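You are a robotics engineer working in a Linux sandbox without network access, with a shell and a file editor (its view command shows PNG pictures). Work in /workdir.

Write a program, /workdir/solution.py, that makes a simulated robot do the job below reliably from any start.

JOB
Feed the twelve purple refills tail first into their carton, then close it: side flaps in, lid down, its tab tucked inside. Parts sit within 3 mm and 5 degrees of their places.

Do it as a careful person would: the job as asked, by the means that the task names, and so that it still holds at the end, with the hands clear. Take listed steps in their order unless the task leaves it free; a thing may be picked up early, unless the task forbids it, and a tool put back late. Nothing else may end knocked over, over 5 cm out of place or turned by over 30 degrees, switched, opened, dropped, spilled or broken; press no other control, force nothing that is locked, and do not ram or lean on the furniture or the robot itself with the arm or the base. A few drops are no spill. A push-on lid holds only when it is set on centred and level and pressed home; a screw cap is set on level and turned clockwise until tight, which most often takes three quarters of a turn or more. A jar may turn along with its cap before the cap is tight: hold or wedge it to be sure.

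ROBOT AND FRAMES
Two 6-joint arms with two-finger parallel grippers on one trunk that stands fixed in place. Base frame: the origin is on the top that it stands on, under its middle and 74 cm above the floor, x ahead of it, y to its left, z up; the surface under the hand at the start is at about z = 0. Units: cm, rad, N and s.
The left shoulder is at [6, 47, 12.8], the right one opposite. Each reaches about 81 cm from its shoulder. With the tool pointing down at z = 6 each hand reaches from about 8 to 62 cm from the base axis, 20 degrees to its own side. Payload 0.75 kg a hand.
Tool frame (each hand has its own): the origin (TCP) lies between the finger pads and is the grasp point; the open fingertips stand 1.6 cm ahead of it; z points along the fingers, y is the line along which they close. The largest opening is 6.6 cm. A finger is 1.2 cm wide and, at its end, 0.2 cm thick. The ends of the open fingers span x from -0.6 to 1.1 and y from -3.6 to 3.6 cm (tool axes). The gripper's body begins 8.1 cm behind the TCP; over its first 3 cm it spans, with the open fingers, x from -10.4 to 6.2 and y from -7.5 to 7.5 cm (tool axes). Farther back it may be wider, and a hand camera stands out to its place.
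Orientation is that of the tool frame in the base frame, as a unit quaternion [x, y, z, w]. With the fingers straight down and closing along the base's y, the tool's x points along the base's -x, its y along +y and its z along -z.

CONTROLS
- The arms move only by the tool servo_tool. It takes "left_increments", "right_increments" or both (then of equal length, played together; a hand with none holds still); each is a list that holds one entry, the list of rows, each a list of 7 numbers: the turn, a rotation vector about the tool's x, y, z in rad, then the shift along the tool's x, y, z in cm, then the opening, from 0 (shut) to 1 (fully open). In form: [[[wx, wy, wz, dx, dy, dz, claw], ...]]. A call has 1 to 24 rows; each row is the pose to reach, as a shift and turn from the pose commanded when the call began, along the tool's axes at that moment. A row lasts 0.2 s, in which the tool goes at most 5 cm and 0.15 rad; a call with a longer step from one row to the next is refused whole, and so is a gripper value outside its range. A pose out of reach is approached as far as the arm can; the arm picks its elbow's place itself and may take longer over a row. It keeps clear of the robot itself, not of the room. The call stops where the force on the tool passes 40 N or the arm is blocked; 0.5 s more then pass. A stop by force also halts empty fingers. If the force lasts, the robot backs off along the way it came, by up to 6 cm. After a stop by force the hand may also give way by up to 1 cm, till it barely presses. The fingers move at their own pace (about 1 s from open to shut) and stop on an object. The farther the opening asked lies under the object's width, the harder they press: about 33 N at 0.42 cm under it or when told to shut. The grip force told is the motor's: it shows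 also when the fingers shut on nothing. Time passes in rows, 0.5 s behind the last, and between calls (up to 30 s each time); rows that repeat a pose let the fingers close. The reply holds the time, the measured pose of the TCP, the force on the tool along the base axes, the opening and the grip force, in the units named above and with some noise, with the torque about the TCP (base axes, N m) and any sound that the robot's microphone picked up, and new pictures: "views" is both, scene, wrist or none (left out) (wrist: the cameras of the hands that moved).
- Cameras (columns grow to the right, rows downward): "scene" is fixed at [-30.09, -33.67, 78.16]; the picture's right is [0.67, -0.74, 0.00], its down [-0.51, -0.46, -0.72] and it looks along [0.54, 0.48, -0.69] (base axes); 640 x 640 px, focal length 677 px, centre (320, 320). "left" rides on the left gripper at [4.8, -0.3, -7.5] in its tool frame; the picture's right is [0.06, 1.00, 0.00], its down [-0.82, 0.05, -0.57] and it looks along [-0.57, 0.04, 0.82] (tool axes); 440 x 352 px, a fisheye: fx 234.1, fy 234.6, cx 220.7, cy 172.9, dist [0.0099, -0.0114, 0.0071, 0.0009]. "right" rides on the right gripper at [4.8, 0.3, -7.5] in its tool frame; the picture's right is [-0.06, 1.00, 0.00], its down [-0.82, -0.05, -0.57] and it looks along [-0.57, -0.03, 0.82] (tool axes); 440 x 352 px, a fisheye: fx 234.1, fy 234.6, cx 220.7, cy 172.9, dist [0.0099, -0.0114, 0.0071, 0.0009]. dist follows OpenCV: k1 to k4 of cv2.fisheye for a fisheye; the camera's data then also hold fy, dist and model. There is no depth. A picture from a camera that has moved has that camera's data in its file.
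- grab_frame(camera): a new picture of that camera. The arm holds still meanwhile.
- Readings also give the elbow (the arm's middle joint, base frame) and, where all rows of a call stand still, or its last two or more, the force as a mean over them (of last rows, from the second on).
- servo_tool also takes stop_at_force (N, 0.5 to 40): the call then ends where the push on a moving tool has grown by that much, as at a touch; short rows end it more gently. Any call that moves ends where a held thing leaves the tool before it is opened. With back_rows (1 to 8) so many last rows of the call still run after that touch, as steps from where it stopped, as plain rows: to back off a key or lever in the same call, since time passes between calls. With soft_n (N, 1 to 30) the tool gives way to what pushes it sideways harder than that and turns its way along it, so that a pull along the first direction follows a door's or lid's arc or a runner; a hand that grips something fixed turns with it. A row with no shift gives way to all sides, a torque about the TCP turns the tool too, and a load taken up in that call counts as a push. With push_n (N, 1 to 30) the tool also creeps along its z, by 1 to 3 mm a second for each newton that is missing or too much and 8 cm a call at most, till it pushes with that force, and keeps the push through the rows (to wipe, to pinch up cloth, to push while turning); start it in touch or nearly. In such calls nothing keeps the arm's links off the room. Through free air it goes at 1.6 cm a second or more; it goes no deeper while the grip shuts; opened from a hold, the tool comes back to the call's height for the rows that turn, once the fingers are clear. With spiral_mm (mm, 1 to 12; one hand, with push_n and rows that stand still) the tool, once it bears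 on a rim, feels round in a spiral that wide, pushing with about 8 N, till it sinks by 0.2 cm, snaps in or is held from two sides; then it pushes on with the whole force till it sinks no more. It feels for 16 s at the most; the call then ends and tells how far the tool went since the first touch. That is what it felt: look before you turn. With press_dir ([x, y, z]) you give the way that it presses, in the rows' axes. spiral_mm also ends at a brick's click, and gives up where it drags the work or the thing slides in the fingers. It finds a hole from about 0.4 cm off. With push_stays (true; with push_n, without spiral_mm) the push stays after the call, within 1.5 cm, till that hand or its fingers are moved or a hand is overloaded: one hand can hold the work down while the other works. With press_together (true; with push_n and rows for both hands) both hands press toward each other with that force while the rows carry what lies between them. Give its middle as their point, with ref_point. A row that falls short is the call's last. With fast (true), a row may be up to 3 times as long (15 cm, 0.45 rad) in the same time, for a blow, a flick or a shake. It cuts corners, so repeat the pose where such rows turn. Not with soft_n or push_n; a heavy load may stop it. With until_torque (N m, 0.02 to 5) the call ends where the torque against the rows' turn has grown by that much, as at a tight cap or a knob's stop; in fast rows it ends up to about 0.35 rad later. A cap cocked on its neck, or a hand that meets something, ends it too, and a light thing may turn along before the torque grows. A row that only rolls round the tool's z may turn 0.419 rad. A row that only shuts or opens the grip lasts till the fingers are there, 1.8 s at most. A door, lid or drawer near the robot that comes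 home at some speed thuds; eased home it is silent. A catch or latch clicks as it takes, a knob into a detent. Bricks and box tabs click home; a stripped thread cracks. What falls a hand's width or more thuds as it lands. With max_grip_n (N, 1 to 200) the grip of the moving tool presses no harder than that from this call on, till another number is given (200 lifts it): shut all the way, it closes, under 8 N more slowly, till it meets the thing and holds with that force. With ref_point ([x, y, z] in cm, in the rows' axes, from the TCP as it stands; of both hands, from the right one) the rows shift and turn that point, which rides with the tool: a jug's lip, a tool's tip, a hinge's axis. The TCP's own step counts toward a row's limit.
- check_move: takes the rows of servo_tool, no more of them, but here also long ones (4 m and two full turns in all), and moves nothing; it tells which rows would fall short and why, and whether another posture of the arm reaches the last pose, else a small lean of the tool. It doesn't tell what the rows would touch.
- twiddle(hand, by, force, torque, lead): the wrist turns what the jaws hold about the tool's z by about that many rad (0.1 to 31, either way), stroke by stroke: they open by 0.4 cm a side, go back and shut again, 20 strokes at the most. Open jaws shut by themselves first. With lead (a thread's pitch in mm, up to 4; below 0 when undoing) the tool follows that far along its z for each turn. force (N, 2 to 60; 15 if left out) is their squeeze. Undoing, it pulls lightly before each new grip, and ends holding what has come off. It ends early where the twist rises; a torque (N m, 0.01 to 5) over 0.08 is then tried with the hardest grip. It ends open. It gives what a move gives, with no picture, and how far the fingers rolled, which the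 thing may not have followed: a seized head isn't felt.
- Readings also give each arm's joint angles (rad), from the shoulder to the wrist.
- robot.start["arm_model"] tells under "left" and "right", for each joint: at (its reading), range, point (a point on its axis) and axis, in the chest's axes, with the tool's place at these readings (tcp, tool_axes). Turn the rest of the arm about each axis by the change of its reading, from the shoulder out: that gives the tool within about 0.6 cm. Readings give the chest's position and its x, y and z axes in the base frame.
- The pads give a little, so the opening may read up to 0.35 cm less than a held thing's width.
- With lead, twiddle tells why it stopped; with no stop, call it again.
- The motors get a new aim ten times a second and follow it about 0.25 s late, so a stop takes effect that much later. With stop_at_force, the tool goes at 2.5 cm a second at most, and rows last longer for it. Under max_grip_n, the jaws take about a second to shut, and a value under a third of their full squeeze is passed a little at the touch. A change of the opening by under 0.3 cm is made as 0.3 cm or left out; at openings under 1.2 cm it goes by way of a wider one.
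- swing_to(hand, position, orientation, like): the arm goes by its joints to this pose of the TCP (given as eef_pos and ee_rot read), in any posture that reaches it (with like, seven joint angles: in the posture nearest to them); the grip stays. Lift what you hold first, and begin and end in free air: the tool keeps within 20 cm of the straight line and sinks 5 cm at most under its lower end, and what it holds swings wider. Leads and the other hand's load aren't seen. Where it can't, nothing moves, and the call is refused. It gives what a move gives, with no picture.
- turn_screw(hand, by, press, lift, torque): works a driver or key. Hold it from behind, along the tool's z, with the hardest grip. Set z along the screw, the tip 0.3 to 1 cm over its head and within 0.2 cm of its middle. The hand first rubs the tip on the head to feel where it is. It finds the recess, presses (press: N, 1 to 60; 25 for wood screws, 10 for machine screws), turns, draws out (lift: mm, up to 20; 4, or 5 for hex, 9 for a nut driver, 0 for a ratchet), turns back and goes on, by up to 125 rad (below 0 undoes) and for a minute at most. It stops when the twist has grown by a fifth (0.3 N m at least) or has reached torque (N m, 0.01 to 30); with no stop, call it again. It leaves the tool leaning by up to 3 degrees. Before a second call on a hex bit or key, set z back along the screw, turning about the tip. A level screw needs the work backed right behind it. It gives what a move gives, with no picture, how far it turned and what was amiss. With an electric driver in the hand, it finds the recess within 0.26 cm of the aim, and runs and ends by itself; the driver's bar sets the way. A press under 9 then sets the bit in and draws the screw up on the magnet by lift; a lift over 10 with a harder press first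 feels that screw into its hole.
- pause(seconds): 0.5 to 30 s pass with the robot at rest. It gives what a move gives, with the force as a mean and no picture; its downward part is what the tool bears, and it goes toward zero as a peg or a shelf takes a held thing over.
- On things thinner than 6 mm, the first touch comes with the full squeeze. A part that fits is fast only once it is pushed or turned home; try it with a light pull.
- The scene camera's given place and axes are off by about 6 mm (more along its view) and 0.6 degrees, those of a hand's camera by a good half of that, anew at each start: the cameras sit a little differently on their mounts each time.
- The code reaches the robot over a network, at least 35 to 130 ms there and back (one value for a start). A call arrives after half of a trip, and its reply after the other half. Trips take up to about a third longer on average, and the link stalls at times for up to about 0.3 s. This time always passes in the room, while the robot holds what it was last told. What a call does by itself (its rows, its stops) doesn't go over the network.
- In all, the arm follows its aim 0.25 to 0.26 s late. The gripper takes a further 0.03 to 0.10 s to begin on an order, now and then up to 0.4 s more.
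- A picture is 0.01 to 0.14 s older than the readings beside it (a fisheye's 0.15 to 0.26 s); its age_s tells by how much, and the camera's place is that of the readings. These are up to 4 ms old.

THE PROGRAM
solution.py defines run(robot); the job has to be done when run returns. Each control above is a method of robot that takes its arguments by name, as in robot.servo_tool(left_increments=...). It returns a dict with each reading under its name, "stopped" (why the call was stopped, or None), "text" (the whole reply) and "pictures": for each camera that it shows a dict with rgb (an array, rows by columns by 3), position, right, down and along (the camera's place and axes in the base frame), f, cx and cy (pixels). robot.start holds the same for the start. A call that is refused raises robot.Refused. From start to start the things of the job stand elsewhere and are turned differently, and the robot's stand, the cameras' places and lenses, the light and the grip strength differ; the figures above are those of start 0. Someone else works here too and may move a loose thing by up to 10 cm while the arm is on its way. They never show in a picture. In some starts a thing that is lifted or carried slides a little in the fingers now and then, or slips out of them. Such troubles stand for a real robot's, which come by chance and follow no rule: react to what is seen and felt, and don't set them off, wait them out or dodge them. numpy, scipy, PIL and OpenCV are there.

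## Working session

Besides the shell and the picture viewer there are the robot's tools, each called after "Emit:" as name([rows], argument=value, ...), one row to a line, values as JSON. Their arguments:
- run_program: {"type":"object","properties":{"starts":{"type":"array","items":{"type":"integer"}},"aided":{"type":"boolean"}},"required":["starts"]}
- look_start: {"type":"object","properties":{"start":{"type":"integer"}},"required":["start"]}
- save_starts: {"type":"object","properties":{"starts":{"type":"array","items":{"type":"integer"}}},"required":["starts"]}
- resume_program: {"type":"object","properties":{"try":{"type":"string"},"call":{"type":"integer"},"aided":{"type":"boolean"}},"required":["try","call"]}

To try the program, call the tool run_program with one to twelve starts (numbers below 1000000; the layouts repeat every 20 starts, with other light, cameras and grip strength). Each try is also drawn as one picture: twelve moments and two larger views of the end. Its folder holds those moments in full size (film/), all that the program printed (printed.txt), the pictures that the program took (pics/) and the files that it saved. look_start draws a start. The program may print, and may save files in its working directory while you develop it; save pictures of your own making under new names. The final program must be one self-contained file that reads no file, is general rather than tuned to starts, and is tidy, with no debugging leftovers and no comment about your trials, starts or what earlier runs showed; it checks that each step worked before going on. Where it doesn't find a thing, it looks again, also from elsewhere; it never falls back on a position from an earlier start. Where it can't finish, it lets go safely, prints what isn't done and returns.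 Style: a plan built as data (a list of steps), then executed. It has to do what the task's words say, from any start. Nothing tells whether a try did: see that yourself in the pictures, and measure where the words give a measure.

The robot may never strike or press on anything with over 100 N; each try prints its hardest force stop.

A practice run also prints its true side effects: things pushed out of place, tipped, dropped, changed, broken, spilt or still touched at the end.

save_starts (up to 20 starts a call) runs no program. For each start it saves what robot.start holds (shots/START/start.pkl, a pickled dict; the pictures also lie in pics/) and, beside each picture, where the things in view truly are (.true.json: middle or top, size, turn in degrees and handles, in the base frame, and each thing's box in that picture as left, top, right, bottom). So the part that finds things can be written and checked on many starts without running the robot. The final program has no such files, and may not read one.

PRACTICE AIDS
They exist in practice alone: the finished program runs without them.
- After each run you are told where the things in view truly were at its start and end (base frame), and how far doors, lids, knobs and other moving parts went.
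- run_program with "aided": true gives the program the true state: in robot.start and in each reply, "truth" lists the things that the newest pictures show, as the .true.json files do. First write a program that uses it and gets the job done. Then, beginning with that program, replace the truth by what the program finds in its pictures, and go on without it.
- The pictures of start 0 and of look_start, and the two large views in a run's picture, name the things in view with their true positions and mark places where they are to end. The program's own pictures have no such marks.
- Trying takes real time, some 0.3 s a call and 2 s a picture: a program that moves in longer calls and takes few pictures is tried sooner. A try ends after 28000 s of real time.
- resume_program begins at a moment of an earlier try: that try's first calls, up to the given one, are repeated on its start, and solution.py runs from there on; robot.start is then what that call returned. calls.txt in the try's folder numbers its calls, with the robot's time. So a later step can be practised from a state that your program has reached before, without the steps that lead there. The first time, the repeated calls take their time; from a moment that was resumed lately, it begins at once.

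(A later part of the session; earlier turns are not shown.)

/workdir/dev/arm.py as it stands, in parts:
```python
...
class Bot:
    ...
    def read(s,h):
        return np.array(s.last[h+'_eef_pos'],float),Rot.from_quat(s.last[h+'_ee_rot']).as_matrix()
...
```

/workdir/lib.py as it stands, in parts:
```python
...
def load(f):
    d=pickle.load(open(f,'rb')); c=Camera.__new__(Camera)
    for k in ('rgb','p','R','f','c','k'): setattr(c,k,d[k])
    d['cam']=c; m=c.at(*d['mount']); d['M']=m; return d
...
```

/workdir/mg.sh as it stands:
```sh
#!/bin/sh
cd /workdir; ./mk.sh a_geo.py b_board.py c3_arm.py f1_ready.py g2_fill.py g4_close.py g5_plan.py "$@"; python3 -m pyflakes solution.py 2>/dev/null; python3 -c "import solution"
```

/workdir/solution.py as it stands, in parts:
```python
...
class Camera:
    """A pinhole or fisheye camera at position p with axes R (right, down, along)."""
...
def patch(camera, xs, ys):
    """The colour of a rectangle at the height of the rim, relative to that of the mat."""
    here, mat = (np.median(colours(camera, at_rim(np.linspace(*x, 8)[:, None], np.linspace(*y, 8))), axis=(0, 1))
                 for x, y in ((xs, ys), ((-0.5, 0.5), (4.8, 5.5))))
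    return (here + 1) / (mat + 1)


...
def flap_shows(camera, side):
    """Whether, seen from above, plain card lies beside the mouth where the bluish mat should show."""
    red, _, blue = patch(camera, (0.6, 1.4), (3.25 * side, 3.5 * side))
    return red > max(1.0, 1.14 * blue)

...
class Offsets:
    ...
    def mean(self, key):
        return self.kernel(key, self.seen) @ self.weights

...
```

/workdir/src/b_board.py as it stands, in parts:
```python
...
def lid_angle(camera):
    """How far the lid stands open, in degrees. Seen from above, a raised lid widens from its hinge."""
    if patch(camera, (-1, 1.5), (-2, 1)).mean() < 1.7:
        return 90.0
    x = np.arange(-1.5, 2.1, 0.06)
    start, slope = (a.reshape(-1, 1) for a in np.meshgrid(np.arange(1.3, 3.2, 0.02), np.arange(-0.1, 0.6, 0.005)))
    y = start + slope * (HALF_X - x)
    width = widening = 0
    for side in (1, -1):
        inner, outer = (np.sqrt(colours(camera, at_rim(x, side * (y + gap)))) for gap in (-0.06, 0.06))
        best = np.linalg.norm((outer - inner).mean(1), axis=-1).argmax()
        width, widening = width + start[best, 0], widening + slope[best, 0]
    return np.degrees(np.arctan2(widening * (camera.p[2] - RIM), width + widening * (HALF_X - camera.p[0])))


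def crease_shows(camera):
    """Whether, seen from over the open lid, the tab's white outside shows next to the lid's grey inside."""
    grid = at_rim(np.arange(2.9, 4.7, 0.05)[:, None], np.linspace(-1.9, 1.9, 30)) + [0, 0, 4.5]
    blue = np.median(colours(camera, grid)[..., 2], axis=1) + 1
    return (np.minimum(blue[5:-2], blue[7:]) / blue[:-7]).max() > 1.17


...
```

```bash
cd /workdir; sed -i 's/np.arange(2.9, 4.7, 0.05)/np.arange(2.9, 4.9, 0.05)/' src/b_board.py src/z4.py; ./mg.sh; wc solution.py; awk 'length>120{print FILENAME": "FNR": "length}' solution.py; python3 - <<'EOF'
import re,ast
s=open('/workdir/solution.py').read(); t=ast.parse(s)
names=[n.name for n in ast.walk(t) if isinstance(n,(ast.FunctionDef,ast.ClassDef))]+[x.id for n in t.body if isinstance(n,ast.Assign) for a in n.targets for x in ast.walk(a) if isinstance(x,ast.Name)]
print([n for n in names if len(re.findall(r'\b'+n+r'\b',s))<2])
EOF
sed -n '/^# -* the closure/,$p' solution.py
```

```text
 1141  6409 49445 solution.py
['run']
# ---------------------------------------------------------------- the closure
# The carton stands loosely, and a jolt would tip the refills. So the arms keep still
# wherever they can, and the fingers do the work by opening and closing.

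HINGE = np.array([2.03, 0.1])              # of the lid: x, and height over the rim


def fingertip(arm, R, x, y, height, opening=0.0):
    """The pose that has the front finger's lowest corner at x and y, and that high over the rim."""
    across = R[:, 1] * np.sign(R[0, 1])
    return np.array([x, y * arm.side, RIM + height]) + across * opening / 2 - R @ TIP, R


def flat(arm, x, y, height, opening, twist, tilt=64):
    """Fingers that come from the side, twisted so that the back one is the higher."""
    return fingertip(arm, arm.tilted(tilt) @ turn([0, 0, np.radians(twist) * arm.side]), x, y, height, opening)


def rolled(arm, x, height, opening, roll):
    """Fingers that come from above, their ends swung forward by roll."""
    return fingertip(arm, arm.tilted(STEEP, -roll), x, 0, height, opening)


def corner(arm, opening):
    """Where the front finger's lowest corner is at this opening: x, y and height over the rim."""
    p, R = arm.pose()
    return p + R @ TIP - R[:, 1] * np.sign(R[0, 1]) * opening / 2 - [0, 0, RIM]


def ease_fingers(arm, opening):
    """Opens or closes as slowly as the gripper can, the arm at rest."""
    steps = int(abs(opening - arm.opening) / 0.305)
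    arm.play([(*arm.aim, arm.slack)] * steps, np.linspace(arm.opening, opening, steps + 1)[1:].tolist())


def work_fingers(arm, reached, first=1.3, last=OPENING):
    """Opens or closes slowly, the arm at rest, until the front finger's corner has reached a place."""
    ease_fingers(arm, next((w for w in np.linspace(first, last, 100) if reached(corner(arm, w))), last))


def lid_under(tip):
    """The angle, in degrees, of a lid that leans against the lower finger, whose corner is at tip."""
    x, z = (tip[[0, 2]] + [[-1.4, 0.48], [-0.5, 0.08]] - HINGE).T
    return np.degrees(np.arctan2(z, -x) - np.arcsin(np.minimum(1, 0.15 / np.hypot(x, z)))).min()


def press_lid(arm, *angles):
    for angle in angles:
        work_fingers(arm, lambda tip: lid_under(tip) < angle)


def press_home(arm, firmer):
    """Opens the fingers, then lowers the hand, until the lower finger sinks no more; presses on by firmer."""
    heights = [corner(arm, arm.width())[2]]
    while len(heights) < 4 or (len(heights) < 13 and heights[-4] - heights[-1] > 0.12):
        if arm.opening < OPENING - 0.31:
            arm.grip(arm.opening + 0.31, 2)
        else:
            arm.sink(0.15)
        heights.append(corner(arm, arm.width())[2])
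    arm.sink(firmer)
    ease_fingers(arm, 3)


def stand_by(arm):
    arm.move((np.array([0, 14 * arm.side, 27]), arm.tilted(FLAT)), opening=OPENING)


def view_from_above(arm, x=0.0, z=27.0):
    arm.move(steep(arm, x, -1, z), opening=OPENING)
    return arm.locate() or arm.camera()


def crease_tab(cell, attempt):
    """Bends the tab at its crease: the left fingers back the open lid, the right ones sweep over its edge."""
    left, right = cell.arms.values()
    cell.survey()
    for arm in (left, right):
        arm.move(steep(arm, 0, 10, 28), opening=5)
        arm.look()
    anvil = flat(left, 3.68, 1.85, 2.5, 0, 56, 68)
    left.move(flat(left, 2.5, 3.5, 5, 0, 56, 68), opening=0)
    left.locate()
    left.move(flat(left, 2.7, 1.85, 3, 0, 56, 68), anvil, speed=0.7)
    left.settle(anvil)
    wider = min(attempt, 2)        # a later sweep begins farther back and runs lower
    behind = rolled(right, 6.3 + 0.5 * wider, 3.5 - 0.3 * wider, 0, 35)
    right.move(rolled(right, 6 + 0.5 * wider, 7, 0, 35), opening=0)
    right.locate()
    right.move(behind, speed=1)
    right.settle(behind)
    for x, height, speed in ((4.9, 3.6, 0.3), (4.1, 3.9, 0.25), (3.6, 3.8, 0.15), (3.2, 3.6, 0.15)):
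        right.move(rolled(right, x, height - 0.12 * wider, 0, 35), speed=speed)
    right.move(rolled(right, 3.6, 6, 0, 35), steep(right, 1, 7, 28), speed=1)
    left.move(flat(left, 3, 4.5, 3.4, 0, 56, 68), speed=0.7)
    left.move(steep(left, 0, 9, 28.5))
    stand_by(right)
    camera = view_from_above(left, 4, 28.5)
    left.move(steep(left, 0, 9, 28.5))
    if not crease_shows(camera):
        raise Trouble("the tab is still straight")


def fold_flap(cell, attempt, hand, x, opening, twist):
    """Sweeps the flap on the hand's side inward with the front finger, which stays on it."""
    arm = cell.arms[hand]
    stand_by(arm)
    cell.survey()
    arm.look()
    arm.move(flat(arm, -1, 6, 2, opening, twist), opening=opening)
    arm.locate()
    outside, under, bent, down = (flat(arm, x, y, height, opening, twist)
                                  for y, height in ((5.2, 0.9), (3.6, 0.9), (2.2, 1.5), (0.9, 0.65)))
    arm.move(outside)
    arm.locate()
    arm.settle(outside)
    arm.move(under, bent, speed=0.5)
    arm.move(down, speed=0.5)
    arm.relax()
    arm.locate()
    if np.linalg.norm(arm.pose()[0] - down[0]) > 0.8:
        raise Trouble("the finger has not got onto the flap")


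def slide_off(arm, rise):
    p, R = arm.pose()
    arm.move((p + [0, 1.5 * arm.side, rise], R), (p + [0, 4.5 * arm.side, 2 * rise], R), speed=0.4)


def take_lid(arm):
    """Brings the fingers over the half-shut lid, one above the other, so that opening them presses it down."""
    p, R = over = flat(arm, -0.1, 1.5, 0.2, 6.0, 67, 82)
    arm.move((p + [0, 4 * arm.side, 1.2], R), opening=4)
    arm.locate(noise=0.6)          # little of the board shows from here, so what does must count for more
    arm.move((p + [0, 0, 1.2], R), speed=1, opening=0)
    arm.move(over, speed=0.5)
    arm.locate(noise=0.6)
    arm.settle(over, 0.2)
    arm.relax()
    arm.grip(1.3)
    arm.locate(noise=0.6)


def lower_lid(cell, attempt):
    """The left hand's back finger draws the lid over the flaps; the right hand then takes it over."""
    left, right = cell.arms.values()
    for height, opening, twist in ((0.75, 4.2, 24), (0.65, 3.0, 32)):
        left.glide(flat(left, -0.5, 0.9, height, opening, twist), opening)
    work_fingers(right, lambda tip: tip[2] < 0.36, 5.2)
    for height, opening, twist in ((0.5, 2.3, 38), (0.5, 1.65, 40)):
        left.glide(flat(left, -0.5, 0.9, height, opening, twist), opening)
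    left.relax()
    slide_off(right, 0.5)
    take_lid(right)
    slide_off(left, 0.3)
    left.move(steep(left, 0, 7, 27))
    camera = view_from_above(left)
    if lid_angle(camera) > 70 or flap_shows(camera, 1) or flap_shows(camera, -1):
        raise Trouble("the lid does not lie over both flaps")
    left.move(steep(left, 0, 7, 27))


def astride(arm, x, height):
    return rolled(arm, x, height, OPENING, 13)


def pinch_tab(arm, x, height):
    """Stands the open fingers astride the lid, and closes them until the front one has pushed the tab to x."""
    above = astride(arm, -2.8, 3.8)
    arm.move(steep(arm, -3, 7, 25))
    arm.move((above[0] + [0, 4 * arm.side, 0.6], above[1]), opening=OPENING)
    arm.locate()
    arm.move(above)
    arm.locate()
    arm.settle(above)
    arm.move(astride(arm, -2.8, height + 0.2), speed=0.3)
    arm.relax()
    arm.locate()
    work_fingers(arm, lambda tip: tip[0] > -2.4, OPENING, 4.6)
    excess = corner(arm, 4.8)[2] - height
    if excess > 0.12:
        p, R = arm.pose()
        arm.move((p - [0, 0, excess], R), speed=0.2)
        arm.relax()
    work_fingers(arm, lambda tip: tip[0] > x, OPENING, 4.6)


def leave_tab(arm):
    arm.grip(min(OPENING, arm.opening + 0.35), 2)
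    arm.grip(OPENING, 2)
    arm.move(astride(arm, -3.3, 3), speed=1)
    arm.move(steep(arm, 0, 4, 26))


def tuck_tab(cell, attempt):
    """The right hand holds the lid ajar, the left turns the tab under, and the right presses both home."""
    left, right = cell.arms.values()
    entered = False
    if attempt > 0:
        stand_by(right)
        entered = attempt % 2 == 1 and lid_angle(view_from_above(left)) < 10
        left.move(steep(left, 0, 9, 28))
        cell.survey()
        take_lid(right)
    press_lid(right, 38, 29)
    if not entered:
        pinch_tab(left, -2.06 + 0.05 * attempt, 0.4)
    press_lid(right, 20, 12, 6)
    if not entered:
        leave_tab(left)
    press_home(right, 0.15 * attempt)
    stand_by(right)
    cell.call("pause", seconds=2)
    camera = view_from_above(left)
    if lid_angle(camera) > 4:
        raise Trouble("the lid does not stay down, so its tab is not home")
    if flap_shows(camera, 1) or flap_shows(camera, -1):
        raise Trouble("a flap stands outside the lid")


def clear_hands(cell, attempt):
    for arm in cell.arms.values():
        park(arm)


# ---------------------------------------------------------------- the plan

# A step is tried up to tries times; before it is tried again, the steps in redo are repeated.
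Step = namedtuple("Step", "words action arguments tries redo", defaults=[()])

# The carton fills from the hinge forward, the two rows taking turns to go first.
# Each refill: the hand, the x at which it enters, the x of its tail, and the height it is let go at.
REFILLS = [(("left", "right", "right", "left")[n % 4], min(-0.2, 0.22 - 0.17 * n),
            min(1.0, 1.15 - 0.59 * (n // 2) - 0.2 * (n % 2)), 5.6 if n < 4 else 5.1) for n in range(12)]

FLAPS = [
    Step("fold in the right flap", fold_flap, ("right", 0.1, 5.6, 80), 3),
    Step("fold in the left flap", fold_flap, ("left", -0.5, OPENING, 20), 3),
]

PLAN = [
    Step("find the board", find_work, (), 4),
    Step("bring the hands over the racks", take_posture, (), 3),
    Step("sight the carton with the left hand", learn_offsets, ("left",), 3),
    Step("sight the carton with the right hand", learn_offsets, ("right",), 3),
    *(Step(f"feed refill {n + 1}", feed, refill, len(ENTRIES)) for n, refill in enumerate(REFILLS)),
    Step("crease the tab", crease_tab, (), 4),
    *FLAPS,
    Step("bring the lid down", lower_lid, (), 2, FLAPS),
    Step("tuck in the tab", tuck_tab, (), 5),
    Step("clear the hands", clear_hands, (), 2),
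]


def withdraw(arm):
    """Lifts the hand straight up, clear of the work; an empty hand first loosens its fingers."""
    p, R = arm.pose()
    if arm.load is None:
        arm.grip(min(OPENING, arm.width() + 1))
        lifted = p + [0, 0, max(0.0, 27 - p[2])]
        arm.move((lifted, R), (lifted + [0, 5 * arm.side * (abs(p[1]) < 10), 0], R), speed=1)
    else:
        arm.move((p + [0, 0, max(0.0, CARRY - arm.load.where()[0][2])], R), speed=1)


def put_back(arm):
    """Stands the refill in hand in its rack again. The fingers open only once its tail is in the slot."""
    load = arm.load
    here, (x, y) = load.where()[0], load.slot
    arm.move(*(load.pose([*spot, CARRY]) for spot in ((-3.8, here[1]), (-3.8, 7 * arm.side), (x, y))))
    for dx, dy in ((0, 0), (0, 0.3), (0, -0.3), (0.2, 0), (-0.2, 0), (0, 0.6), (0, -0.6)):
        arm.move(load.pose([x + dx, y + dy, RACK + 3]), speed=1.2)
        arm.locate()
        load.bring([x + dx, y + dy, RACK + 0.7], [0.1, 0.12, 0.4], 6, 0.6)
        arm.move(load.pose([x + dx, y + dy, RACK - 1.5]), speed=0.4)
        if load.where()[0][2] < RACK - 0.8:
            arm.move(load.pose([x, y, SLOT_FOOT + 0.5]), speed=0.5)
            arm.load = None
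            break
    withdraw(arm)


def carry_out(cell, step):
    """Tries a step until it has worked; False where it never does."""
    for attempt in range(step.tries):
        if attempt > 0 and not all(carry_out(cell, earlier) for earlier in step.redo):
            break
        try:
            step.action(cell, attempt, *step.arguments)
            return True
        except (Trouble, cell.robot.Refused) as trouble:
            print(f"{step.words}: {trouble}")
        for arm in reversed(cell.arms.values()):
            if arm.name in step.arguments or not step.arguments:
                with suppress(Trouble, cell.robot.Refused):
                    withdraw(arm)
    return False


def run(robot):
    cell = Cell(robot)
    for number, step in enumerate(PLAN):
        if not carry_out(cell, step):
            for arm in cell.arms.values():
                with suppress(Trouble, robot.Refused):
                    withdraw(arm)
                    if arm.load is not None:
                        put_back(arm)
            print("Not done:", "; ".join(rest.words for rest in PLAN[number:]))
            return
    print("Done: twelve refills are in the carton, and it is closed.")
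```

```bash
cd /workdir; cat > t65.py <<'EOF'
import glob,pickle,numpy as np,cv2,sys
import solution as F
def cam(f):
    d=pickle.load(open(f,'rb')); c=F.Camera.__new__(F.Camera); c.rgb,c.p,c.R,c.f,c.c,c.k=d['rgb'],d['p'],d['R'],d['f'],d['c'],d['k']; return c
np.set_printoptions(precision=2,suppress=True,linewidth=200)
half=[cam(sorted(glob.glob(d+'/*_top.pkl'))[1]) for d in sorted(glob.glob('runs/153_start*'))]
shut=[cam(sorted(glob.glob(d+'/*_top.pkl'))[-1]) for d in sorted(glob.glob('runs/15[13]_start*'))]
opn=[cam(sorted(glob.glob(d+'/*_fill.pkl'))[-1]) for d in sorted(glob.glob('runs/15[13]_start*'))]
for name,C in(('half',half),('shut',shut),('open',opn)):
    print(name)
    for xs,ys in(((-1,1.5),(-2,1)),((-1,1.8),(-0.8,1.3)),((-2,-1.3),(-1.5,1.2))):
        print(' ',xs,ys,np.sort([F.patch(c,xs,ys).mean() for c in C]))
    for s in(1,-1):
        V=np.array([F.patch(c,(0.6,1.4),(3.25*s,3.5*s)) for c in C]); print('  side',s,'red',np.sort(V[:,0])[[0,1,-2,-1]],'r/b',np.sort(V[:,0]/V[:,2])[[0,1,-2,-1]],sum(F.flap_shows(c,s) for c in C))
EOF
python3 t65.py
```

```text
half
  (-1, 1.5) (-2, 1) [2.04 2.05 2.15 2.2  2.26 2.31 2.33 2.34 2.39 2.5 ]
  (-1, 1.8) (-0.8, 1.3) [2.65 2.69 2.69 2.72 2.73 2.77 2.81 3.07 3.11 3.29]
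  (-2, -1.3) (-1.5, 1.2) [2.92 3.03 3.13 3.18 3.19 3.19 3.22 3.23 3.32 3.32]
  side 1 red [0.93 0.96 1.24 1.28] r/b [0.96 0.97 1.01 1.02] 0
  side -1 red [0.61 0.61 0.77 0.77] r/b [1.14 1.15 1.17 1.17] 0
shut
  (-1, 1.5) (-2, 1) [3.39 3.47 3.48 3.56 3.57 3.59 3.61 3.62 3.66 3.68 3.73 3.73 3.74 3.75 3.76 3.76 3.77 3.85 4.04 4.12]
  (-1, 1.8) (-0.8, 1.3) [3.19 3.25 3.4  3.44 3.46 3.46 3.47 3.51 3.53 3.59 3.61 3.61 3.61 3.63 3.67 3.68 3.68 3.87 3.92 3.97]
  (-2, -1.3) (-1.5, 1.2) [3.38 3.39 3.46 3.53 3.56 3.58 3.6  3.6  3.63 3.67 3.67 3.69 3.69 3.72 3.72 3.74 3.81 3.85 3.85 4.03]
  side 1 red [0.88 0.93 1.26 1.31] r/b [0.96 0.97 1.02 1.02] 0
  side -1 red [1.06 1.12 1.29 1.32] r/b [0.97 0.98 1.02 1.02] 0
open
  (-1, 1.5) (-2, 1) [0.66 0.7  0.76 0.76 0.77 0.77 0.79 0.8  0.8  0.81 0.83 0.85 0.89 0.89 0.89 0.91 0.93 0.95 0.96 0.97]
  (-1, 1.8) (-0.8, 1.3) [0.78 0.9  0.9  0.91 0.92 0.94 0.94 0.96 0.96 0.97 0.98 0.99 1.   1.02 1.03 1.05 1.07 1.1  1.12 1.12]
  (-2, -1.3) (-1.5, 1.2) [0.21 0.27 0.28 0.28 0.28 0.29 0.31 0.32 0.33 0.33 0.34 0.35 0.37 0.37 0.38 0.39 0.41 0.42 0.42 0.46]
  side 1 red [1.7  1.98 2.25 2.25] r/b [1.27 1.29 1.34 1.37] 20
  side -1 red [1.46 1.47 1.84 1.98] r/b [1.31 1.32 1.36 1.36] 20
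```

```bash
cd /workdir; sed -i 's/patch(camera, (-1, 1.5), (-2, 1)).mean() < 1.7/patch(camera, (-1, 1.8), (-0.8, 1.3)).mean() < 1.9/' src/b_board.py; ./mg.sh; grep -n "< 1.9" solution.py; grep -c "truth" solution.py; cp solution.py final_v3.py
```

```text
302:    if patch(camera, (-1, 1.8), (-0.8, 1.3)).mean() < 1.9:
0
```

Emit:
run_program(starts=[8000,8023,8045,8067,8089,8110,8132,8154,8176,8198])

```text
start 8000: the program ran to its end; ended at 669 s after 535 calls; force stops 0; side effects: none; picture: runs/156_start8000/film.png
truly, at the start (base frame, cm): purple ink refill middle [14.8, 14.0, 10.3], turned 180.0 degrees; purple ink refill middle [22.8, 14.0, 10.3], turned 180.0 degrees; purple ink refill middle [14.8, 18.5, 10.3], turned 180.0 degrees; purple ink refill middle [22.8, 18.5, 10.3], turned 180.0 degrees; purple ink refill middle [14.8, 23.0, 10.3], turned 180.0 degrees; purple ink refill middle [22.8, 23.0, 10.3], turned 180.0 degrees; purple ink refill middle [14.8, -13.0, 10.3], turned 180.0 degrees; purple ink refill middle [22.8, -13.0, 10.3], turned 180.0 degrees; purple ink refill middle [14.8, -17.5, 10.3], turned 180.0 degrees; purple ink refill middle [22.8, -17.5, 10.3], turned 180.0 degrees; purple ink refill middle [14.8, -22.0, 10.3], turned 180.0 degrees; purple ink refill middle [22.8, -22.0, 10.3], turned 180.0 degrees; purple ink carton tuck tab middle [23.4, 0.5, 24.1], turned to 12.0 degrees (shut 100.0, open 0.0); purple ink carton right flap middle [19.0, -2.7, 21.0], turned to 118.0 degrees (shut 0.0, open 140.0); purple ink carton lid middle [22.0, 0.5, 21.7], turned to 122.0 degrees (shut 0.0, open 150.0); purple ink carton left flap middle [19.0, 3.6, 21.1], turned to 112.0 degrees (shut 0.0, open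 140.0)
truly, at the end (base frame, cm): purple ink carton right flap middle [18.9, -1.1, 20.2], turned to 1.4 degrees (shut 0.0, open 140.0); purple ink carton lid middle [18.9, 0.5, 20.3], turned to 0.0 degrees (shut 0.0, open 150.0); purple ink carton tuck tab middle [16.7, 0.6, 19.7], turned to 83.0 degrees (shut 100.0, open 0.0); purple ink refill carton middle [18.8, 0.5, 10.7], turned -91.0 degrees; refill packing board middle [18.8, 0.5, 3.5], turned -90.0 degrees; refill carton leaflet middle [47.6, -5.3, 13.3], turned -104.0 degrees; practice cloth middle [31.0, -53.8, 1.5], its own corners [[22.3, -47.1, 2.0], [20.2, -60.6, 0.2], [38.8, -59.4, 1.2], [40.8, -49.1, 0.1]], 31% lying open
truly, parts that move: purple ink carton tuck tab turns from 100 (shut) to 0 (open) degrees: 12 at the start, 12 to 100 on the way, 83 at the end; purple ink carton right flap turns from 0 (shut) to 140 (open) degrees: 118 at the start, 1.4 to 118.1 on the way, 1.4 at the end; purple ink carton lid turns from 0 (shut) to 150 (open) degrees: 122 at the start, -0 to 122 on the way, 0 at the end; purple ink carton left flap turns from 0 (shut) to 140 (open) degrees: 112 at the start, 1.4 to 112.1 on the way, 1.4 at the end
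Done: twelve refills are in the carton, and it is closed.

start 8023: the program ran to its end; ended at 695 s after 554 calls; force stops 0; side effects: none; picture: runs/156_start8023/film.png
truly, at the start (base frame, cm): purple ink refill middle [14.8, 14.0, 10.3], turned -180.0 degrees; purple ink refill middle [22.8, 14.0, 10.3], turned -180.0 degrees; purple ink refill middle [14.8, 18.5, 10.3], turned -180.0 degrees; purple ink refill middle [22.8, 18.5, 10.3], turned -180.0 degrees; purple ink refill middle [14.8, 23.0, 10.3], turned -180.0 degrees; purple ink refill middle [22.8, 23.0, 10.3], turned -180.0 degrees; purple ink refill middle [14.8, -13.0, 10.3], turned -180.0 degrees; purple ink refill middle [22.8, -13.0, 10.3], turned -180.0 degrees; purple ink refill middle [14.8, -17.5, 10.3], turned -180.0 degrees; purple ink refill middle [22.8, -17.5, 10.3], turned -180.0 degrees; purple ink refill middle [14.8, -22.0, 10.3], turned -180.0 degrees; purple ink refill middle [22.8, -22.0, 10.3], turned -180.0 degrees; purple ink carton tuck tab middle [23.4, 0.5, 24.1], turned to 12.0 degrees (shut 100.0, open 0.0); purple ink carton lid middle [22.0, 0.5, 21.7], turned to 122.0 degrees (shut 0.0, open 150.0); purple ink carton right flap middle [19.0, -2.7, 21.0], turned to 118.0 degrees (shut 0.0, open 140.0); purple ink carton left flap middle [18.9, 3.6, 21.1], turned to 112.0 degrees (shut 0.0, open 140.0)
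truly, at the end (base frame, cm): purple ink carton right flap middle [18.9, -1.1, 20.2], turned to 1.4 degrees (shut 0.0, open 140.0); purple ink carton lid middle [18.9, 0.5, 20.3], turned to 0.0 degrees (shut 0.0, open 150.0); purple ink carton tuck tab middle [16.7, 0.6, 19.7], turned to 83.0 degrees (shut 100.0, open 0.0); purple ink refill carton middle [18.8, 0.5, 10.7], turned -91.0 degrees; refill packing board middle [18.8, 0.5, 3.5], turned -90.0 degrees; refill carton leaflet middle [45.6, -6.7, 13.3], turned -87.0 degrees; practice cloth middle [31.0, -53.8, 1.5], its own corners [[22.3, -47.1, 2.0], [20.3, -60.6, 0.2], [38.8, -59.4, 1.2], [40.8, -49.1, 0.1]], 31% lying open
truly, parts that move: purple ink carton tuck tab turns from 100 (shut) to 0 (open) degrees: 12 at the start, 12 to 100 on the way, 83 at the end; purple ink carton lid turns from 0 (shut) to 150 (open) degrees: 122 at the start, -0 to 122.6 on the way, 0 at the end; purple ink carton right flap turns from 0 (shut) to 140 (open) degrees: 118 at the start, 1.4 to 118.1 on the way, 1.4 at the end; purple ink carton left flap turns from 0 (shut) to 140 (open) degrees: 112 at the start, 1.4 to 112.1 on the way, 1.4 at the end
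Done: twelve refills are in the carton, and it is closed.

start 8045: the program ran to its end; ended at 676 s after 515 calls; force stops 0; side effects: none; picture: runs/156_start8045/film.png
truly, at the start (base frame, cm): purple ink refill middle [14.8, 14.0, 10.3], turned 180.0 degrees; purple ink refill middle [22.8, 14.0, 10.3], turned 180.0 degrees; purple ink refill middle [14.8, 18.5, 10.3], turned 180.0 degrees; purple ink refill middle [22.8, 18.5, 10.3], turned 180.0 degrees; purple ink refill middle [14.8, 23.0, 10.3], turned 180.0 degrees; purple ink refill middle [22.8, 23.0, 10.3], turned 180.0 degrees; purple ink refill middle [14.8, -13.0, 10.3], turned 180.0 degrees; purple ink refill middle [22.8, -13.0, 10.3], turned 180.0 degrees; purple ink refill middle [14.8, -17.5, 10.3], turned 180.0 degrees; purple ink refill middle [22.8, -17.5, 10.3], turned 180.0 degrees; purple ink refill middle [14.8, -22.0, 10.3], turned 180.0 degrees; purple ink refill middle [22.8, -22.0, 10.3], turned 180.0 degrees; purple ink carton tuck tab middle [23.4, 0.5, 24.1], turned to 12.0 degrees (shut 100.0, open 0.0); purple ink carton left flap middle [19.0, 3.6, 21.1], turned to 112.0 degrees (shut 0.0, open 140.0); purple ink carton right flap middle [19.0, -2.7, 21.0], turned to 118.0 degrees (shut 0.0, open 140.0); purple ink carton lid middle [22.0, 0.5, 21.7], turned to 122.0 degrees (shut 0.0, open 150.0)
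truly, at the end (base frame, cm): purple ink carton left flap middle [19.0, 2.2, 20.2], turned to 1.4 degrees (shut 0.0, open 140.0); purple ink carton right flap middle [18.9, -1.1, 20.2], turned to 1.4 degrees (shut 0.0, open 140.0); purple ink carton lid middle [18.9, 0.5, 20.3], turned to 0.0 degrees (shut 0.0, open 150.0); purple ink carton tuck tab middle [16.7, 0.6, 19.7], turned to 83.0 degrees (shut 100.0, open 0.0); purple ink refill carton middle [18.8, 0.5, 10.7], turned -91.0 degrees; refill packing board middle [18.8, 0.5, 3.5], turned -90.0 degrees; refill carton leaflet middle [41.4, -0.8, 13.3], turned -94.0 degrees; practice cloth middle [31.0, -53.8, 1.5], its own corners [[22.3, -47.1, 2.0], [20.2, -60.6, 0.2], [38.8, -59.4, 1.2], [40.8, -49.1, 0.1]], 31% lying open
truly, parts that move: purple ink carton tuck tab turns from 100 (shut) to 0 (open) degrees: 12 at the start, 12 to 100 on the way, 83 at the end; purple ink carton left flap turns from 0 (shut) to 140 (open) degrees: 112 at the start, -0 to 112.1 on the way, 1.4 at the end; purple ink carton right flap turns from 0 (shut) to 140 (open) degrees: 118 at the start, 1.4 to 118.1 on the way, 1.4 at the end; purple ink carton lid turns from 0 (shut) to 150 (open) degrees: 122 at the start, -0 to 125.9 on the way, 0 at the end
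Done: twelve refills are in the carton, and it is closed.

start 8067: the program ran to its end; ended at 669 s after 507 calls; force stops 0; side effects: none; picture: runs/156_start8067/film.png
truly, at the start (base frame, cm): purple ink refill middle [14.8, 9.0, 10.3], turned -180.0 degrees; purple ink refill middle [22.8, 9.0, 10.3], turned -180.0 degrees; purple ink refill middle [14.8, 13.5, 10.3], turned -180.0 degrees; purple ink refill middle [22.8, 13.5, 10.3], turned -180.0 degrees; purple ink refill middle [14.8, 18.0, 10.3], turned -180.0 degrees; purple ink refill middle [22.8, 18.0, 10.3], turned -180.0 degrees; purple ink refill middle [14.8, -18.0, 10.3], turned -180.0 degrees; purple ink refill middle [22.8, -18.0, 10.3], turned -180.0 degrees; purple ink refill middle [14.8, -22.5, 10.3], turned -180.0 degrees; purple ink refill middle [22.8, -22.5, 10.3], turned -180.0 degrees; purple ink refill middle [14.8, -27.0, 10.3], turned -180.0 degrees; purple ink refill middle [22.8, -27.0, 10.3], turned -180.0 degrees; purple ink carton tuck tab middle [23.4, -4.5, 24.1], turned to 12.0 degrees (shut 100.0, open 0.0); purple ink carton right flap middle [19.0, -7.7, 21.0], turned to 118.0 degrees (shut 0.0, open 140.0); purple ink carton lid middle [22.1, -4.5, 21.7], turned to 122.0 degrees (shut 0.0, open 150.0); purple ink carton left flap middle [19.0, -1.4, 21.1], turned to 112.0 degrees (shut 0.0, open 140.0)
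truly, at the end (base frame, cm): purple ink carton right flap middle [18.9, -6.1, 20.2], turned to 1.4 degrees (shut 0.0, open 140.0); purple ink carton lid middle [18.9, -4.5, 20.3], turned to 0.0 degrees (shut 0.0, open 150.0); purple ink carton tuck tab middle [16.7, -4.4, 19.7], turned to 83.0 degrees (shut 100.0, open 0.0); purple ink refill carton middle [18.8, -4.5, 10.7], turned -91.0 degrees; refill packing board middle [18.8, -4.5, 3.5], turned -90.0 degrees; refill carton leaflet middle [46.9, -1.4, 13.3], turned -94.0 degrees; practice cloth middle [31.0, -58.8, 1.5], its own corners [[22.3, -52.1, 2.0], [20.3, -65.6, 0.2], [38.8, -64.4, 1.2], [40.8, -54.1, 0.1]], 31% lying open
truly, parts that move: purple ink carton tuck tab turns from 100 (shut) to 0 (open) degrees: 12 at the start, 12 to 99.9 on the way, 83 at the end; purple ink carton right flap turns from 0 (shut) to 140 (open) degrees: 118 at the start, 1.4 to 118.1 on the way, 1.4 at the end; purple ink carton lid turns from 0 (shut) to 150 (open) degrees: 122 at the start, -0 to 123.9 on the way, 0 at the end; purple ink carton left flap turns from 0 (shut) to 140 (open) degrees: 112 at the start, 1.4 to 112.1 on the way, 1.4 at the end
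Done: twelve refills are in the carton, and it is closed.

start 8089: the program ran to its end; ended at 673 s after 511 calls; force stops 0; side effects: none; picture: runs/156_start8089/film.png
truly, at the start (base frame, cm): purple ink refill middle [14.8, 14.0, 10.3], turned 180.0 degrees; purple ink refill middle [22.8, 14.0, 10.3], turned 180.0 degrees; purple ink refill middle [14.8, 18.5, 10.3], turned 180.0 degrees; purple ink refill middle [22.8, 18.5, 10.3], turned 180.0 degrees; purple ink refill middle [14.8, 23.0, 10.3], turned 180.0 degrees; purple ink refill middle [22.8, 23.0, 10.3], turned 180.0 degrees; purple ink refill middle [14.8, -13.0, 10.3], turned 180.0 degrees; purple ink refill middle [22.8, -13.0, 10.3], turned 180.0 degrees; purple ink refill middle [14.8, -17.5, 10.3], turned 180.0 degrees; purple ink refill middle [22.8, -17.5, 10.3], turned 180.0 degrees; purple ink refill middle [14.8, -22.0, 10.3], turned 180.0 degrees; purple ink refill middle [22.8, -22.0, 10.3], turned 180.0 degrees; purple ink carton tuck tab middle [23.4, 0.5, 24.1], turned to 12.0 degrees (shut 100.0, open 0.0); purple ink carton left flap middle [19.0, 3.6, 21.1], turned to 112.0 degrees (shut 0.0, open 140.0); purple ink carton lid middle [22.0, 0.5, 21.7], turned to 122.0 degrees (shut 0.0, open 150.0); purple ink carton right flap middle [19.0, -2.7, 21.0], turned to 118.0 degrees (shut 0.0, open 140.0)
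truly, at the end (base frame, cm): purple ink carton right flap middle [18.9, -1.1, 20.2], turned to 1.4 degrees (shut 0.0, open 140.0); purple ink carton left flap middle [19.0, 2.2, 20.2], turned to 1.4 degrees (shut 0.0, open 140.0); purple ink carton lid middle [18.9, 0.5, 20.3], turned to 0.0 degrees (shut 0.0, open 150.0); purple ink carton tuck tab middle [16.7, 0.6, 19.7], turned to 83.0 degrees (shut 100.0, open 0.0); purple ink refill carton middle [18.8, 0.5, 10.7], turned -91.0 degrees; refill packing board middle [18.8, 0.5, 3.5], turned -90.0 degrees; refill carton leaflet middle [48.2, -6.7, 13.3], turned -87.0 degrees; practice cloth middle [31.0, -53.8, 1.5], its own corners [[22.3, -47.1, 2.0], [20.2, -60.6, 0.2], [38.8, -59.4, 1.2], [40.8, -49.1, 0.1]], 31% lying open
truly, parts that move: purple ink carton tuck tab turns from 100 (shut) to 0 (open) degrees: 12 at the start, 12 to 100 on the way, 83 at the end; purple ink carton left flap turns from 0 (shut) to 140 (open) degrees: 112 at the start, 1.4 to 112.1 on the way, 1.4 at the end; purple ink carton lid turns from 0 (shut) to 150 (open) degrees: 122 at the start, -0 to 126.2 on the way, 0 at the end; purple ink carton right flap turns from 0 (shut) to 140 (open) degrees: 118 at the start, 1.4 to 118.1 on the way, 1.4 at the end
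Done: twelve refills are in the carton, and it is closed.

start 8110: the program ran to its end; ended at 694 s after 529 calls; force stops 0; side effects: none; picture: runs/156_start8110/film.png
truly, at the start (base frame, cm): purple ink refill middle [14.8, 14.0, 10.3], turned -180.0 degrees; purple ink refill middle [22.8, 14.0, 10.3], turned -180.0 degrees; purple ink refill middle [14.8, 18.5, 10.3], turned -180.0 degrees; purple ink refill middle [22.8, 18.5, 10.3], turned -180.0 degrees; purple ink refill middle [14.8, 23.0, 10.3], turned -180.0 degrees; purple ink refill middle [22.8, 23.0, 10.3], turned -180.0 degrees; purple ink refill middle [14.8, -13.0, 10.3], turned -180.0 degrees; purple ink refill middle [22.8, -13.0, 10.3], turned -180.0 degrees; purple ink refill middle [14.8, -17.5, 10.3], turned -180.0 degrees; purple ink refill middle [22.8, -17.5, 10.3], turned -180.0 degrees; purple ink refill middle [14.8, -22.0, 10.3], turned -180.0 degrees; purple ink refill middle [22.8, -22.0, 10.3], turned -180.0 degrees; purple ink carton tuck tab middle [23.4, 0.5, 24.1], turned to 12.0 degrees (shut 100.0, open 0.0); purple ink carton right flap middle [19.0, -2.7, 21.0], turned to 118.0 degrees (shut 0.0, open 140.0); purple ink carton lid middle [22.0, 0.5, 21.7], turned to 122.0 degrees (shut 0.0, open 150.0); purple ink carton left flap middle [18.9, 3.6, 21.1], turned to 112.0 degrees (shut 0.0, open 140.0)
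truly, at the end (base frame, cm): purple ink carton right flap middle [18.9, -1.1, 20.2], turned to 1.4 degrees (shut 0.0, open 140.0); purple ink carton lid middle [18.9, 0.5, 20.3], turned to 0.0 degrees (shut 0.0, open 150.0); purple ink carton tuck tab middle [16.7, 0.6, 19.7], turned to 83.0 degrees (shut 100.0, open 0.0); purple ink refill carton middle [18.8, 0.5, 10.7], turned -91.0 degrees; refill packing board middle [18.8, 0.5, 3.5], turned -90.0 degrees; refill carton leaflet middle [44.9, -7.2, 13.3], turned -77.0 degrees; practice cloth middle [31.0, -53.8, 1.5], its own corners [[22.3, -47.1, 2.0], [20.3, -60.6, 0.2], [38.8, -59.4, 1.2], [40.8, -49.1, 0.1]], 31% lying open
truly, parts that move: purple ink carton tuck tab turns from 100 (shut) to 0 (open) degrees: 12 at the start, 12 to 98.9 on the way, 83 at the end; purple ink carton right flap turns from 0 (shut) to 140 (open) degrees: 118 at the start, 1.4 to 118.1 on the way, 1.4 at the end; purple ink carton lid turns from 0 (shut) to 150 (open) degrees: 122 at the start, -0 to 124.2 on the way, 0 at the end; purple ink carton left flap turns from 0 (shut) to 140 (open) degrees: 112 at the start, 1.4 to 112.1 on the way, 1.4 at the end
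Done: twelve refills are in the carton, and it is closed.

start 8132: the program ran to its end; ended at 666 s after 522 calls; force stops 0; side effects: none; picture: runs/156_start8132/film.png
truly, at the start (base frame, cm): purple ink refill middle [14.8, 9.0, 10.3], turned -180.0 degrees; purple ink refill middle [22.8, 9.0, 10.3], turned -180.0 degrees; purple ink refill middle [14.8, 13.5, 10.3], turned -180.0 degrees; purple ink refill middle [22.8, 13.5, 10.3], turned -180.0 degrees; purple ink refill middle [14.8, 18.0, 10.3], turned -180.0 degrees; purple ink refill middle [22.8, 18.0, 10.3], turned -180.0 degrees; purple ink refill middle [14.8, -18.0, 10.3], turned -180.0 degrees; purple ink refill middle [22.8, -18.0, 10.3], turned -180.0 degrees; purple ink refill middle [14.8, -22.5, 10.3], turned -180.0 degrees; purple ink refill middle [22.8, -22.5, 10.3], turned -180.0 degrees; purple ink refill middle [14.8, -27.0, 10.3], turned -180.0 degrees; purple ink refill middle [22.8, -27.0, 10.3], turned -180.0 degrees; purple ink carton tuck tab middle [23.4, -4.5, 24.1], turned to 12.0 degrees (shut 100.0, open 0.0); purple ink carton lid middle [22.1, -4.5, 21.7], turned to 122.0 degrees (shut 0.0, open 150.0); purple ink carton left flap middle [19.0, -1.4, 21.1], turned to 112.0 degrees (shut 0.0, open 140.0); purple ink carton right flap middle [19.0, -7.7, 21.0], turned to 118.0 degrees (shut 0.0, open 140.0)
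truly, at the end (base frame, cm): purple ink carton left flap middle [19.0, -2.8, 20.2], turned to 1.4 degrees (shut 0.0, open 140.0); purple ink carton right flap middle [18.9, -6.1, 20.2], turned to 1.4 degrees (shut 0.0, open 140.0); purple ink carton lid middle [18.9, -4.5, 20.3], turned to 0.0 degrees (shut 0.0, open 150.0); purple ink carton tuck tab middle [16.7, -4.4, 19.7], turned to 83.0 degrees (shut 100.0, open 0.0); purple ink refill carton middle [18.8, -4.5, 10.7], turned -91.0 degrees; refill carton leaflet middle [42.3, -17.2, 13.3], turned -96.0 degrees; refill packing board middle [18.8, -4.5, 3.5], turned -90.0 degrees; practice cloth middle [31.0, -58.8, 1.5], its own corners [[22.3, -52.1, 2.0], [20.3, -65.6, 0.2], [38.8, -64.4, 1.2], [40.8, -54.1, 0.1]], 31% lying open
truly, parts that move: purple ink carton tuck tab turns from 100 (shut) to 0 (open) degrees: 12 at the start, 12 to 100 on the way, 83 at the end; purple ink carton lid turns from 0 (shut) to 150 (open) degrees: 122 at the start, -0 to 124.8 on the way, 0 at the end; purple ink carton left flap turns from 0 (shut) to 140 (open) degrees: 112 at the start, 0.6 to 121.8 on the way, 1.4 at the end; purple ink carton right flap turns from 0 (shut) to 140 (open) degrees: 118 at the start, 1.4 to 118.1 on the way, 1.4 at the end
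Done: twelve refills are in the carton, and it is closed.

start 8154: the program ran to its end; ended at 669 s after 533 calls; force stops 0; side effects: none; picture: runs/156_start8154/film.png
truly, at the start (base frame, cm): purple ink refill middle [14.8, 9.0, 10.3], turned -180.0 degrees; purple ink refill middle [22.8, 9.0, 10.3], turned -180.0 degrees; purple ink refill middle [14.8, 13.5, 10.3], turned -180.0 degrees; purple ink refill middle [22.8, 13.5, 10.3], turned -180.0 degrees; purple ink refill middle [14.8, 18.0, 10.3], turned -180.0 degrees; purple ink refill middle [22.8, 18.0, 10.3], turned -180.0 degrees; purple ink refill middle [14.8, -18.0, 10.3], turned -180.0 degrees; purple ink refill middle [22.8, -18.0, 10.3], turned -180.0 degrees; purple ink refill middle [14.8, -22.5, 10.3], turned -180.0 degrees; purple ink refill middle [22.8, -22.5, 10.3], turned -180.0 degrees; purple ink refill middle [14.8, -27.0, 10.3], turned -180.0 degrees; purple ink refill middle [22.8, -27.0, 10.3], turned -180.0 degrees; purple ink carton tuck tab middle [23.4, -4.5, 24.1], turned to 12.0 degrees (shut 100.0, open 0.0); purple ink carton left flap middle [19.0, -1.4, 21.1], turned to 112.0 degrees (shut 0.0, open 140.0); purple ink carton lid middle [22.1, -4.5, 21.7], turned to 122.0 degrees (shut 0.0, open 150.0); purple ink carton right flap middle [19.0, -7.7, 21.0], turned to 118.0 degrees (shut 0.0, open 140.0)
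truly, at the end (base frame, cm): purple ink carton right flap middle [18.9, -6.1, 20.2], turned to 1.4 degrees (shut 0.0, open 140.0); purple ink carton left flap middle [18.9, -2.8, 20.2], turned to 1.4 degrees (shut 0.0, open 140.0); purple ink carton lid middle [18.8, -4.4, 20.3], turned to 0.0 degrees (shut 0.0, open 150.0); purple ink carton tuck tab middle [16.6, -4.4, 19.7], turned to 83.0 degrees (shut 100.0, open 0.0); purple ink refill carton middle [18.7, -4.4, 10.7], turned -90.0 degrees; refill carton leaflet middle [42.7, -15.1, 13.3], turned -99.0 degrees; refill packing board middle [18.8, -4.5, 3.5], turned -90.0 degrees; practice cloth middle [31.0, -58.8, 1.5], its own corners [[22.3, -52.1, 2.0], [20.3, -65.6, 0.2], [38.8, -64.4, 1.2], [40.8, -54.1, 0.1]], 31% lying open
truly, parts that move: purple ink carton tuck tab turns from 100 (shut) to 0 (open) degrees: 12 at the start, 12 to 95.1 on the way, 83 at the end; purple ink carton left flap turns from 0 (shut) to 140 (open) degrees: 112 at the start, 1.4 to 112.1 on the way, 1.4 at the end; purple ink carton lid turns from 0 (shut) to 150 (open) degrees: 122 at the start, -0 to 123 on the way, 0 at the end; purple ink carton right flap turns from 0 (shut) to 140 (open) degrees: 118 at the start, 1.4 to 118.1 on the way, 1.4 at the end
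Done: twelve refills are in the carton, and it is closed.

start 8176: the program ran to its end; ended at 713 s after 540 calls; force stops 0; side effects: none; picture: runs/156_start8176/film.png
truly, at the start (base frame, cm): purple ink refill middle [14.8, 19.0, 10.3], turned 180.0 degrees; purple ink refill middle [22.8, 19.0, 10.3], turned 180.0 degrees; purple ink refill middle [14.8, 23.5, 10.3], turned 180.0 degrees; purple ink refill middle [22.8, 23.5, 10.3], turned 180.0 degrees; purple ink refill middle [14.8, 28.0, 10.3], turned 180.0 degrees; purple ink refill middle [22.8, 28.0, 10.3], turned 180.0 degrees; purple ink refill middle [14.8, -8.0, 10.3], turned 180.0 degrees; purple ink refill middle [22.8, -8.0, 10.3], turned 180.0 degrees; purple ink refill middle [14.8, -12.5, 10.3], turned 180.0 degrees; purple ink refill middle [22.8, -12.5, 10.3], turned 180.0 degrees; purple ink refill middle [14.8, -17.0, 10.3], turned 180.0 degrees; purple ink refill middle [22.8, -17.0, 10.3], turned 180.0 degrees; purple ink carton tuck tab middle [23.4, 5.5, 24.1], turned to 12.0 degrees (shut 100.0, open 0.0); purple ink carton right flap middle [19.0, 2.3, 21.0], turned to 118.0 degrees (shut 0.0, open 140.0); purple ink carton lid middle [22.0, 5.5, 21.7], turned to 122.0 degrees (shut 0.0, open 150.0); purple ink carton left flap middle [19.0, 8.6, 21.1], turned to 112.0 degrees (shut 0.0, open 140.0)
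truly, at the end (base frame, cm): purple ink carton right flap middle [19.0, 3.9, 20.2], turned to 1.4 degrees (shut 0.0, open 140.0); purple ink carton left flap middle [19.0, 7.2, 20.2], turned to 1.4 degrees (shut 0.0, open 140.0); purple ink carton lid middle [18.9, 5.6, 20.3], turned to 0.0 degrees (shut 0.0, open 150.0); purple ink carton tuck tab middle [16.7, 5.6, 19.7], turned to 83.0 degrees (shut 100.0, open 0.0); purple ink refill carton middle [18.8, 5.6, 10.7], turned -91.0 degrees; refill packing board middle [18.8, 5.5, 3.5], turned -90.0 degrees; refill carton leaflet middle [44.9, 9.9, 13.3], turned -89.0 degrees; practice cloth middle [31.0, -48.8, 1.5], its own corners [[22.3, -42.1, 2.0], [20.2, -55.6, 0.2], [38.8, -54.4, 1.2], [40.8, -44.1, 0.1]], 31% lying open
truly, parts that move: purple ink carton tuck tab turns from 100 (shut) to 0 (open) degrees: 12 at the start, 12 to 100 on the way, 83 at the end; purple ink carton right flap turns from 0 (shut) to 140 (open) degrees: 118 at the start, 1.4 to 118.1 on the way, 1.4 at the end; purple ink carton lid turns from 0 (shut) to 150 (open) degrees: 122 at the start, -0 to 125.4 on the way, 0 at the end; purple ink carton left flap turns from 0 (shut) to 140 (open) degrees: 112 at the start, 1.4 to 112.1 on the way, 1.4 at the end
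Done: twelve refills are in the carton, and it is closed.

start 8198: the program ran to its end; ended at 681 s after 519 calls; force stops 0; side effects: none; picture: runs/156_start8198/film.png
truly, at the start (base frame, cm): purple ink refill middle [14.8, 14.0, 10.3], turned 180.0 degrees; purple ink refill middle [22.8, 14.0, 10.3], turned 180.0 degrees; purple ink refill middle [14.8, 18.5, 10.3], turned 180.0 degrees; purple ink refill middle [22.8, 18.5, 10.3], turned 180.0 degrees; purple ink refill middle [14.8, 23.0, 10.3], turned 180.0 degrees; purple ink refill middle [22.8, 23.0, 10.3], turned 180.0 degrees; purple ink refill middle [14.8, -13.0, 10.3], turned 180.0 degrees; purple ink refill middle [22.8, -13.0, 10.3], turned 180.0 degrees; purple ink refill middle [14.8, -17.5, 10.3], turned 180.0 degrees; purple ink refill middle [22.8, -17.5, 10.3], turned 180.0 degrees; purple ink refill middle [14.8, -22.0, 10.3], turned 180.0 degrees; purple ink refill middle [22.8, -22.0, 10.3], turned 180.0 degrees; purple ink carton tuck tab middle [23.4, 0.5, 24.1], turned to 12.0 degrees (shut 100.0, open 0.0); purple ink carton left flap middle [19.0, 3.6, 21.1], turned to 112.0 degrees (shut 0.0, open 140.0); purple ink carton lid middle [22.0, 0.5, 21.7], turned to 122.0 degrees (shut 0.0, open 150.0); purple ink carton right flap middle [19.0, -2.7, 21.0], turned to 118.0 degrees (shut 0.0, open 140.0)
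truly, at the end (base frame, cm): purple ink carton right flap middle [18.9, -1.1, 20.2], turned to 1.4 degrees (shut 0.0, open 140.0); purple ink carton lid middle [18.9, 0.5, 20.3], turned to 0.0 degrees (shut 0.0, open 150.0); purple ink carton tuck tab middle [16.7, 0.6, 19.7], turned to 83.0 degrees (shut 100.0, open 0.0); purple ink refill carton middle [18.8, 0.5, 10.7], turned -91.0 degrees; refill packing board middle [18.8, 0.5, 3.5], turned -90.0 degrees; refill carton leaflet middle [48.2, 10.7, 13.3], turned -80.0 degrees; practice cloth middle [31.0, -53.8, 1.5], its own corners [[22.3, -47.1, 2.0], [20.2, -60.6, 0.2], [38.8, -59.4, 1.2], [40.8, -49.1, 0.1]], 31% lying open
truly, parts that move: purple ink carton tuck tab turns from 100 (shut) to 0 (open) degrees: 12 at the start, 12 to 100 on the way, 83 at the end; purple ink carton left flap turns from 0 (shut) to 140 (open) degrees: 112 at the start, 1.3 to 112.1 on the way, 1.4 at the end; purple ink carton lid turns from 0 (shut) to 150 (open) degrees: 122 at the start, -0 to 124 on the way, 0 at the end; purple ink carton right flap turns from 0 (shut) to 140 (open) degrees: 118 at the start, 1.4 to 118.1 on the way, 1.4 at the end
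Done: twelve refills are in the carton, and it is closed.
```

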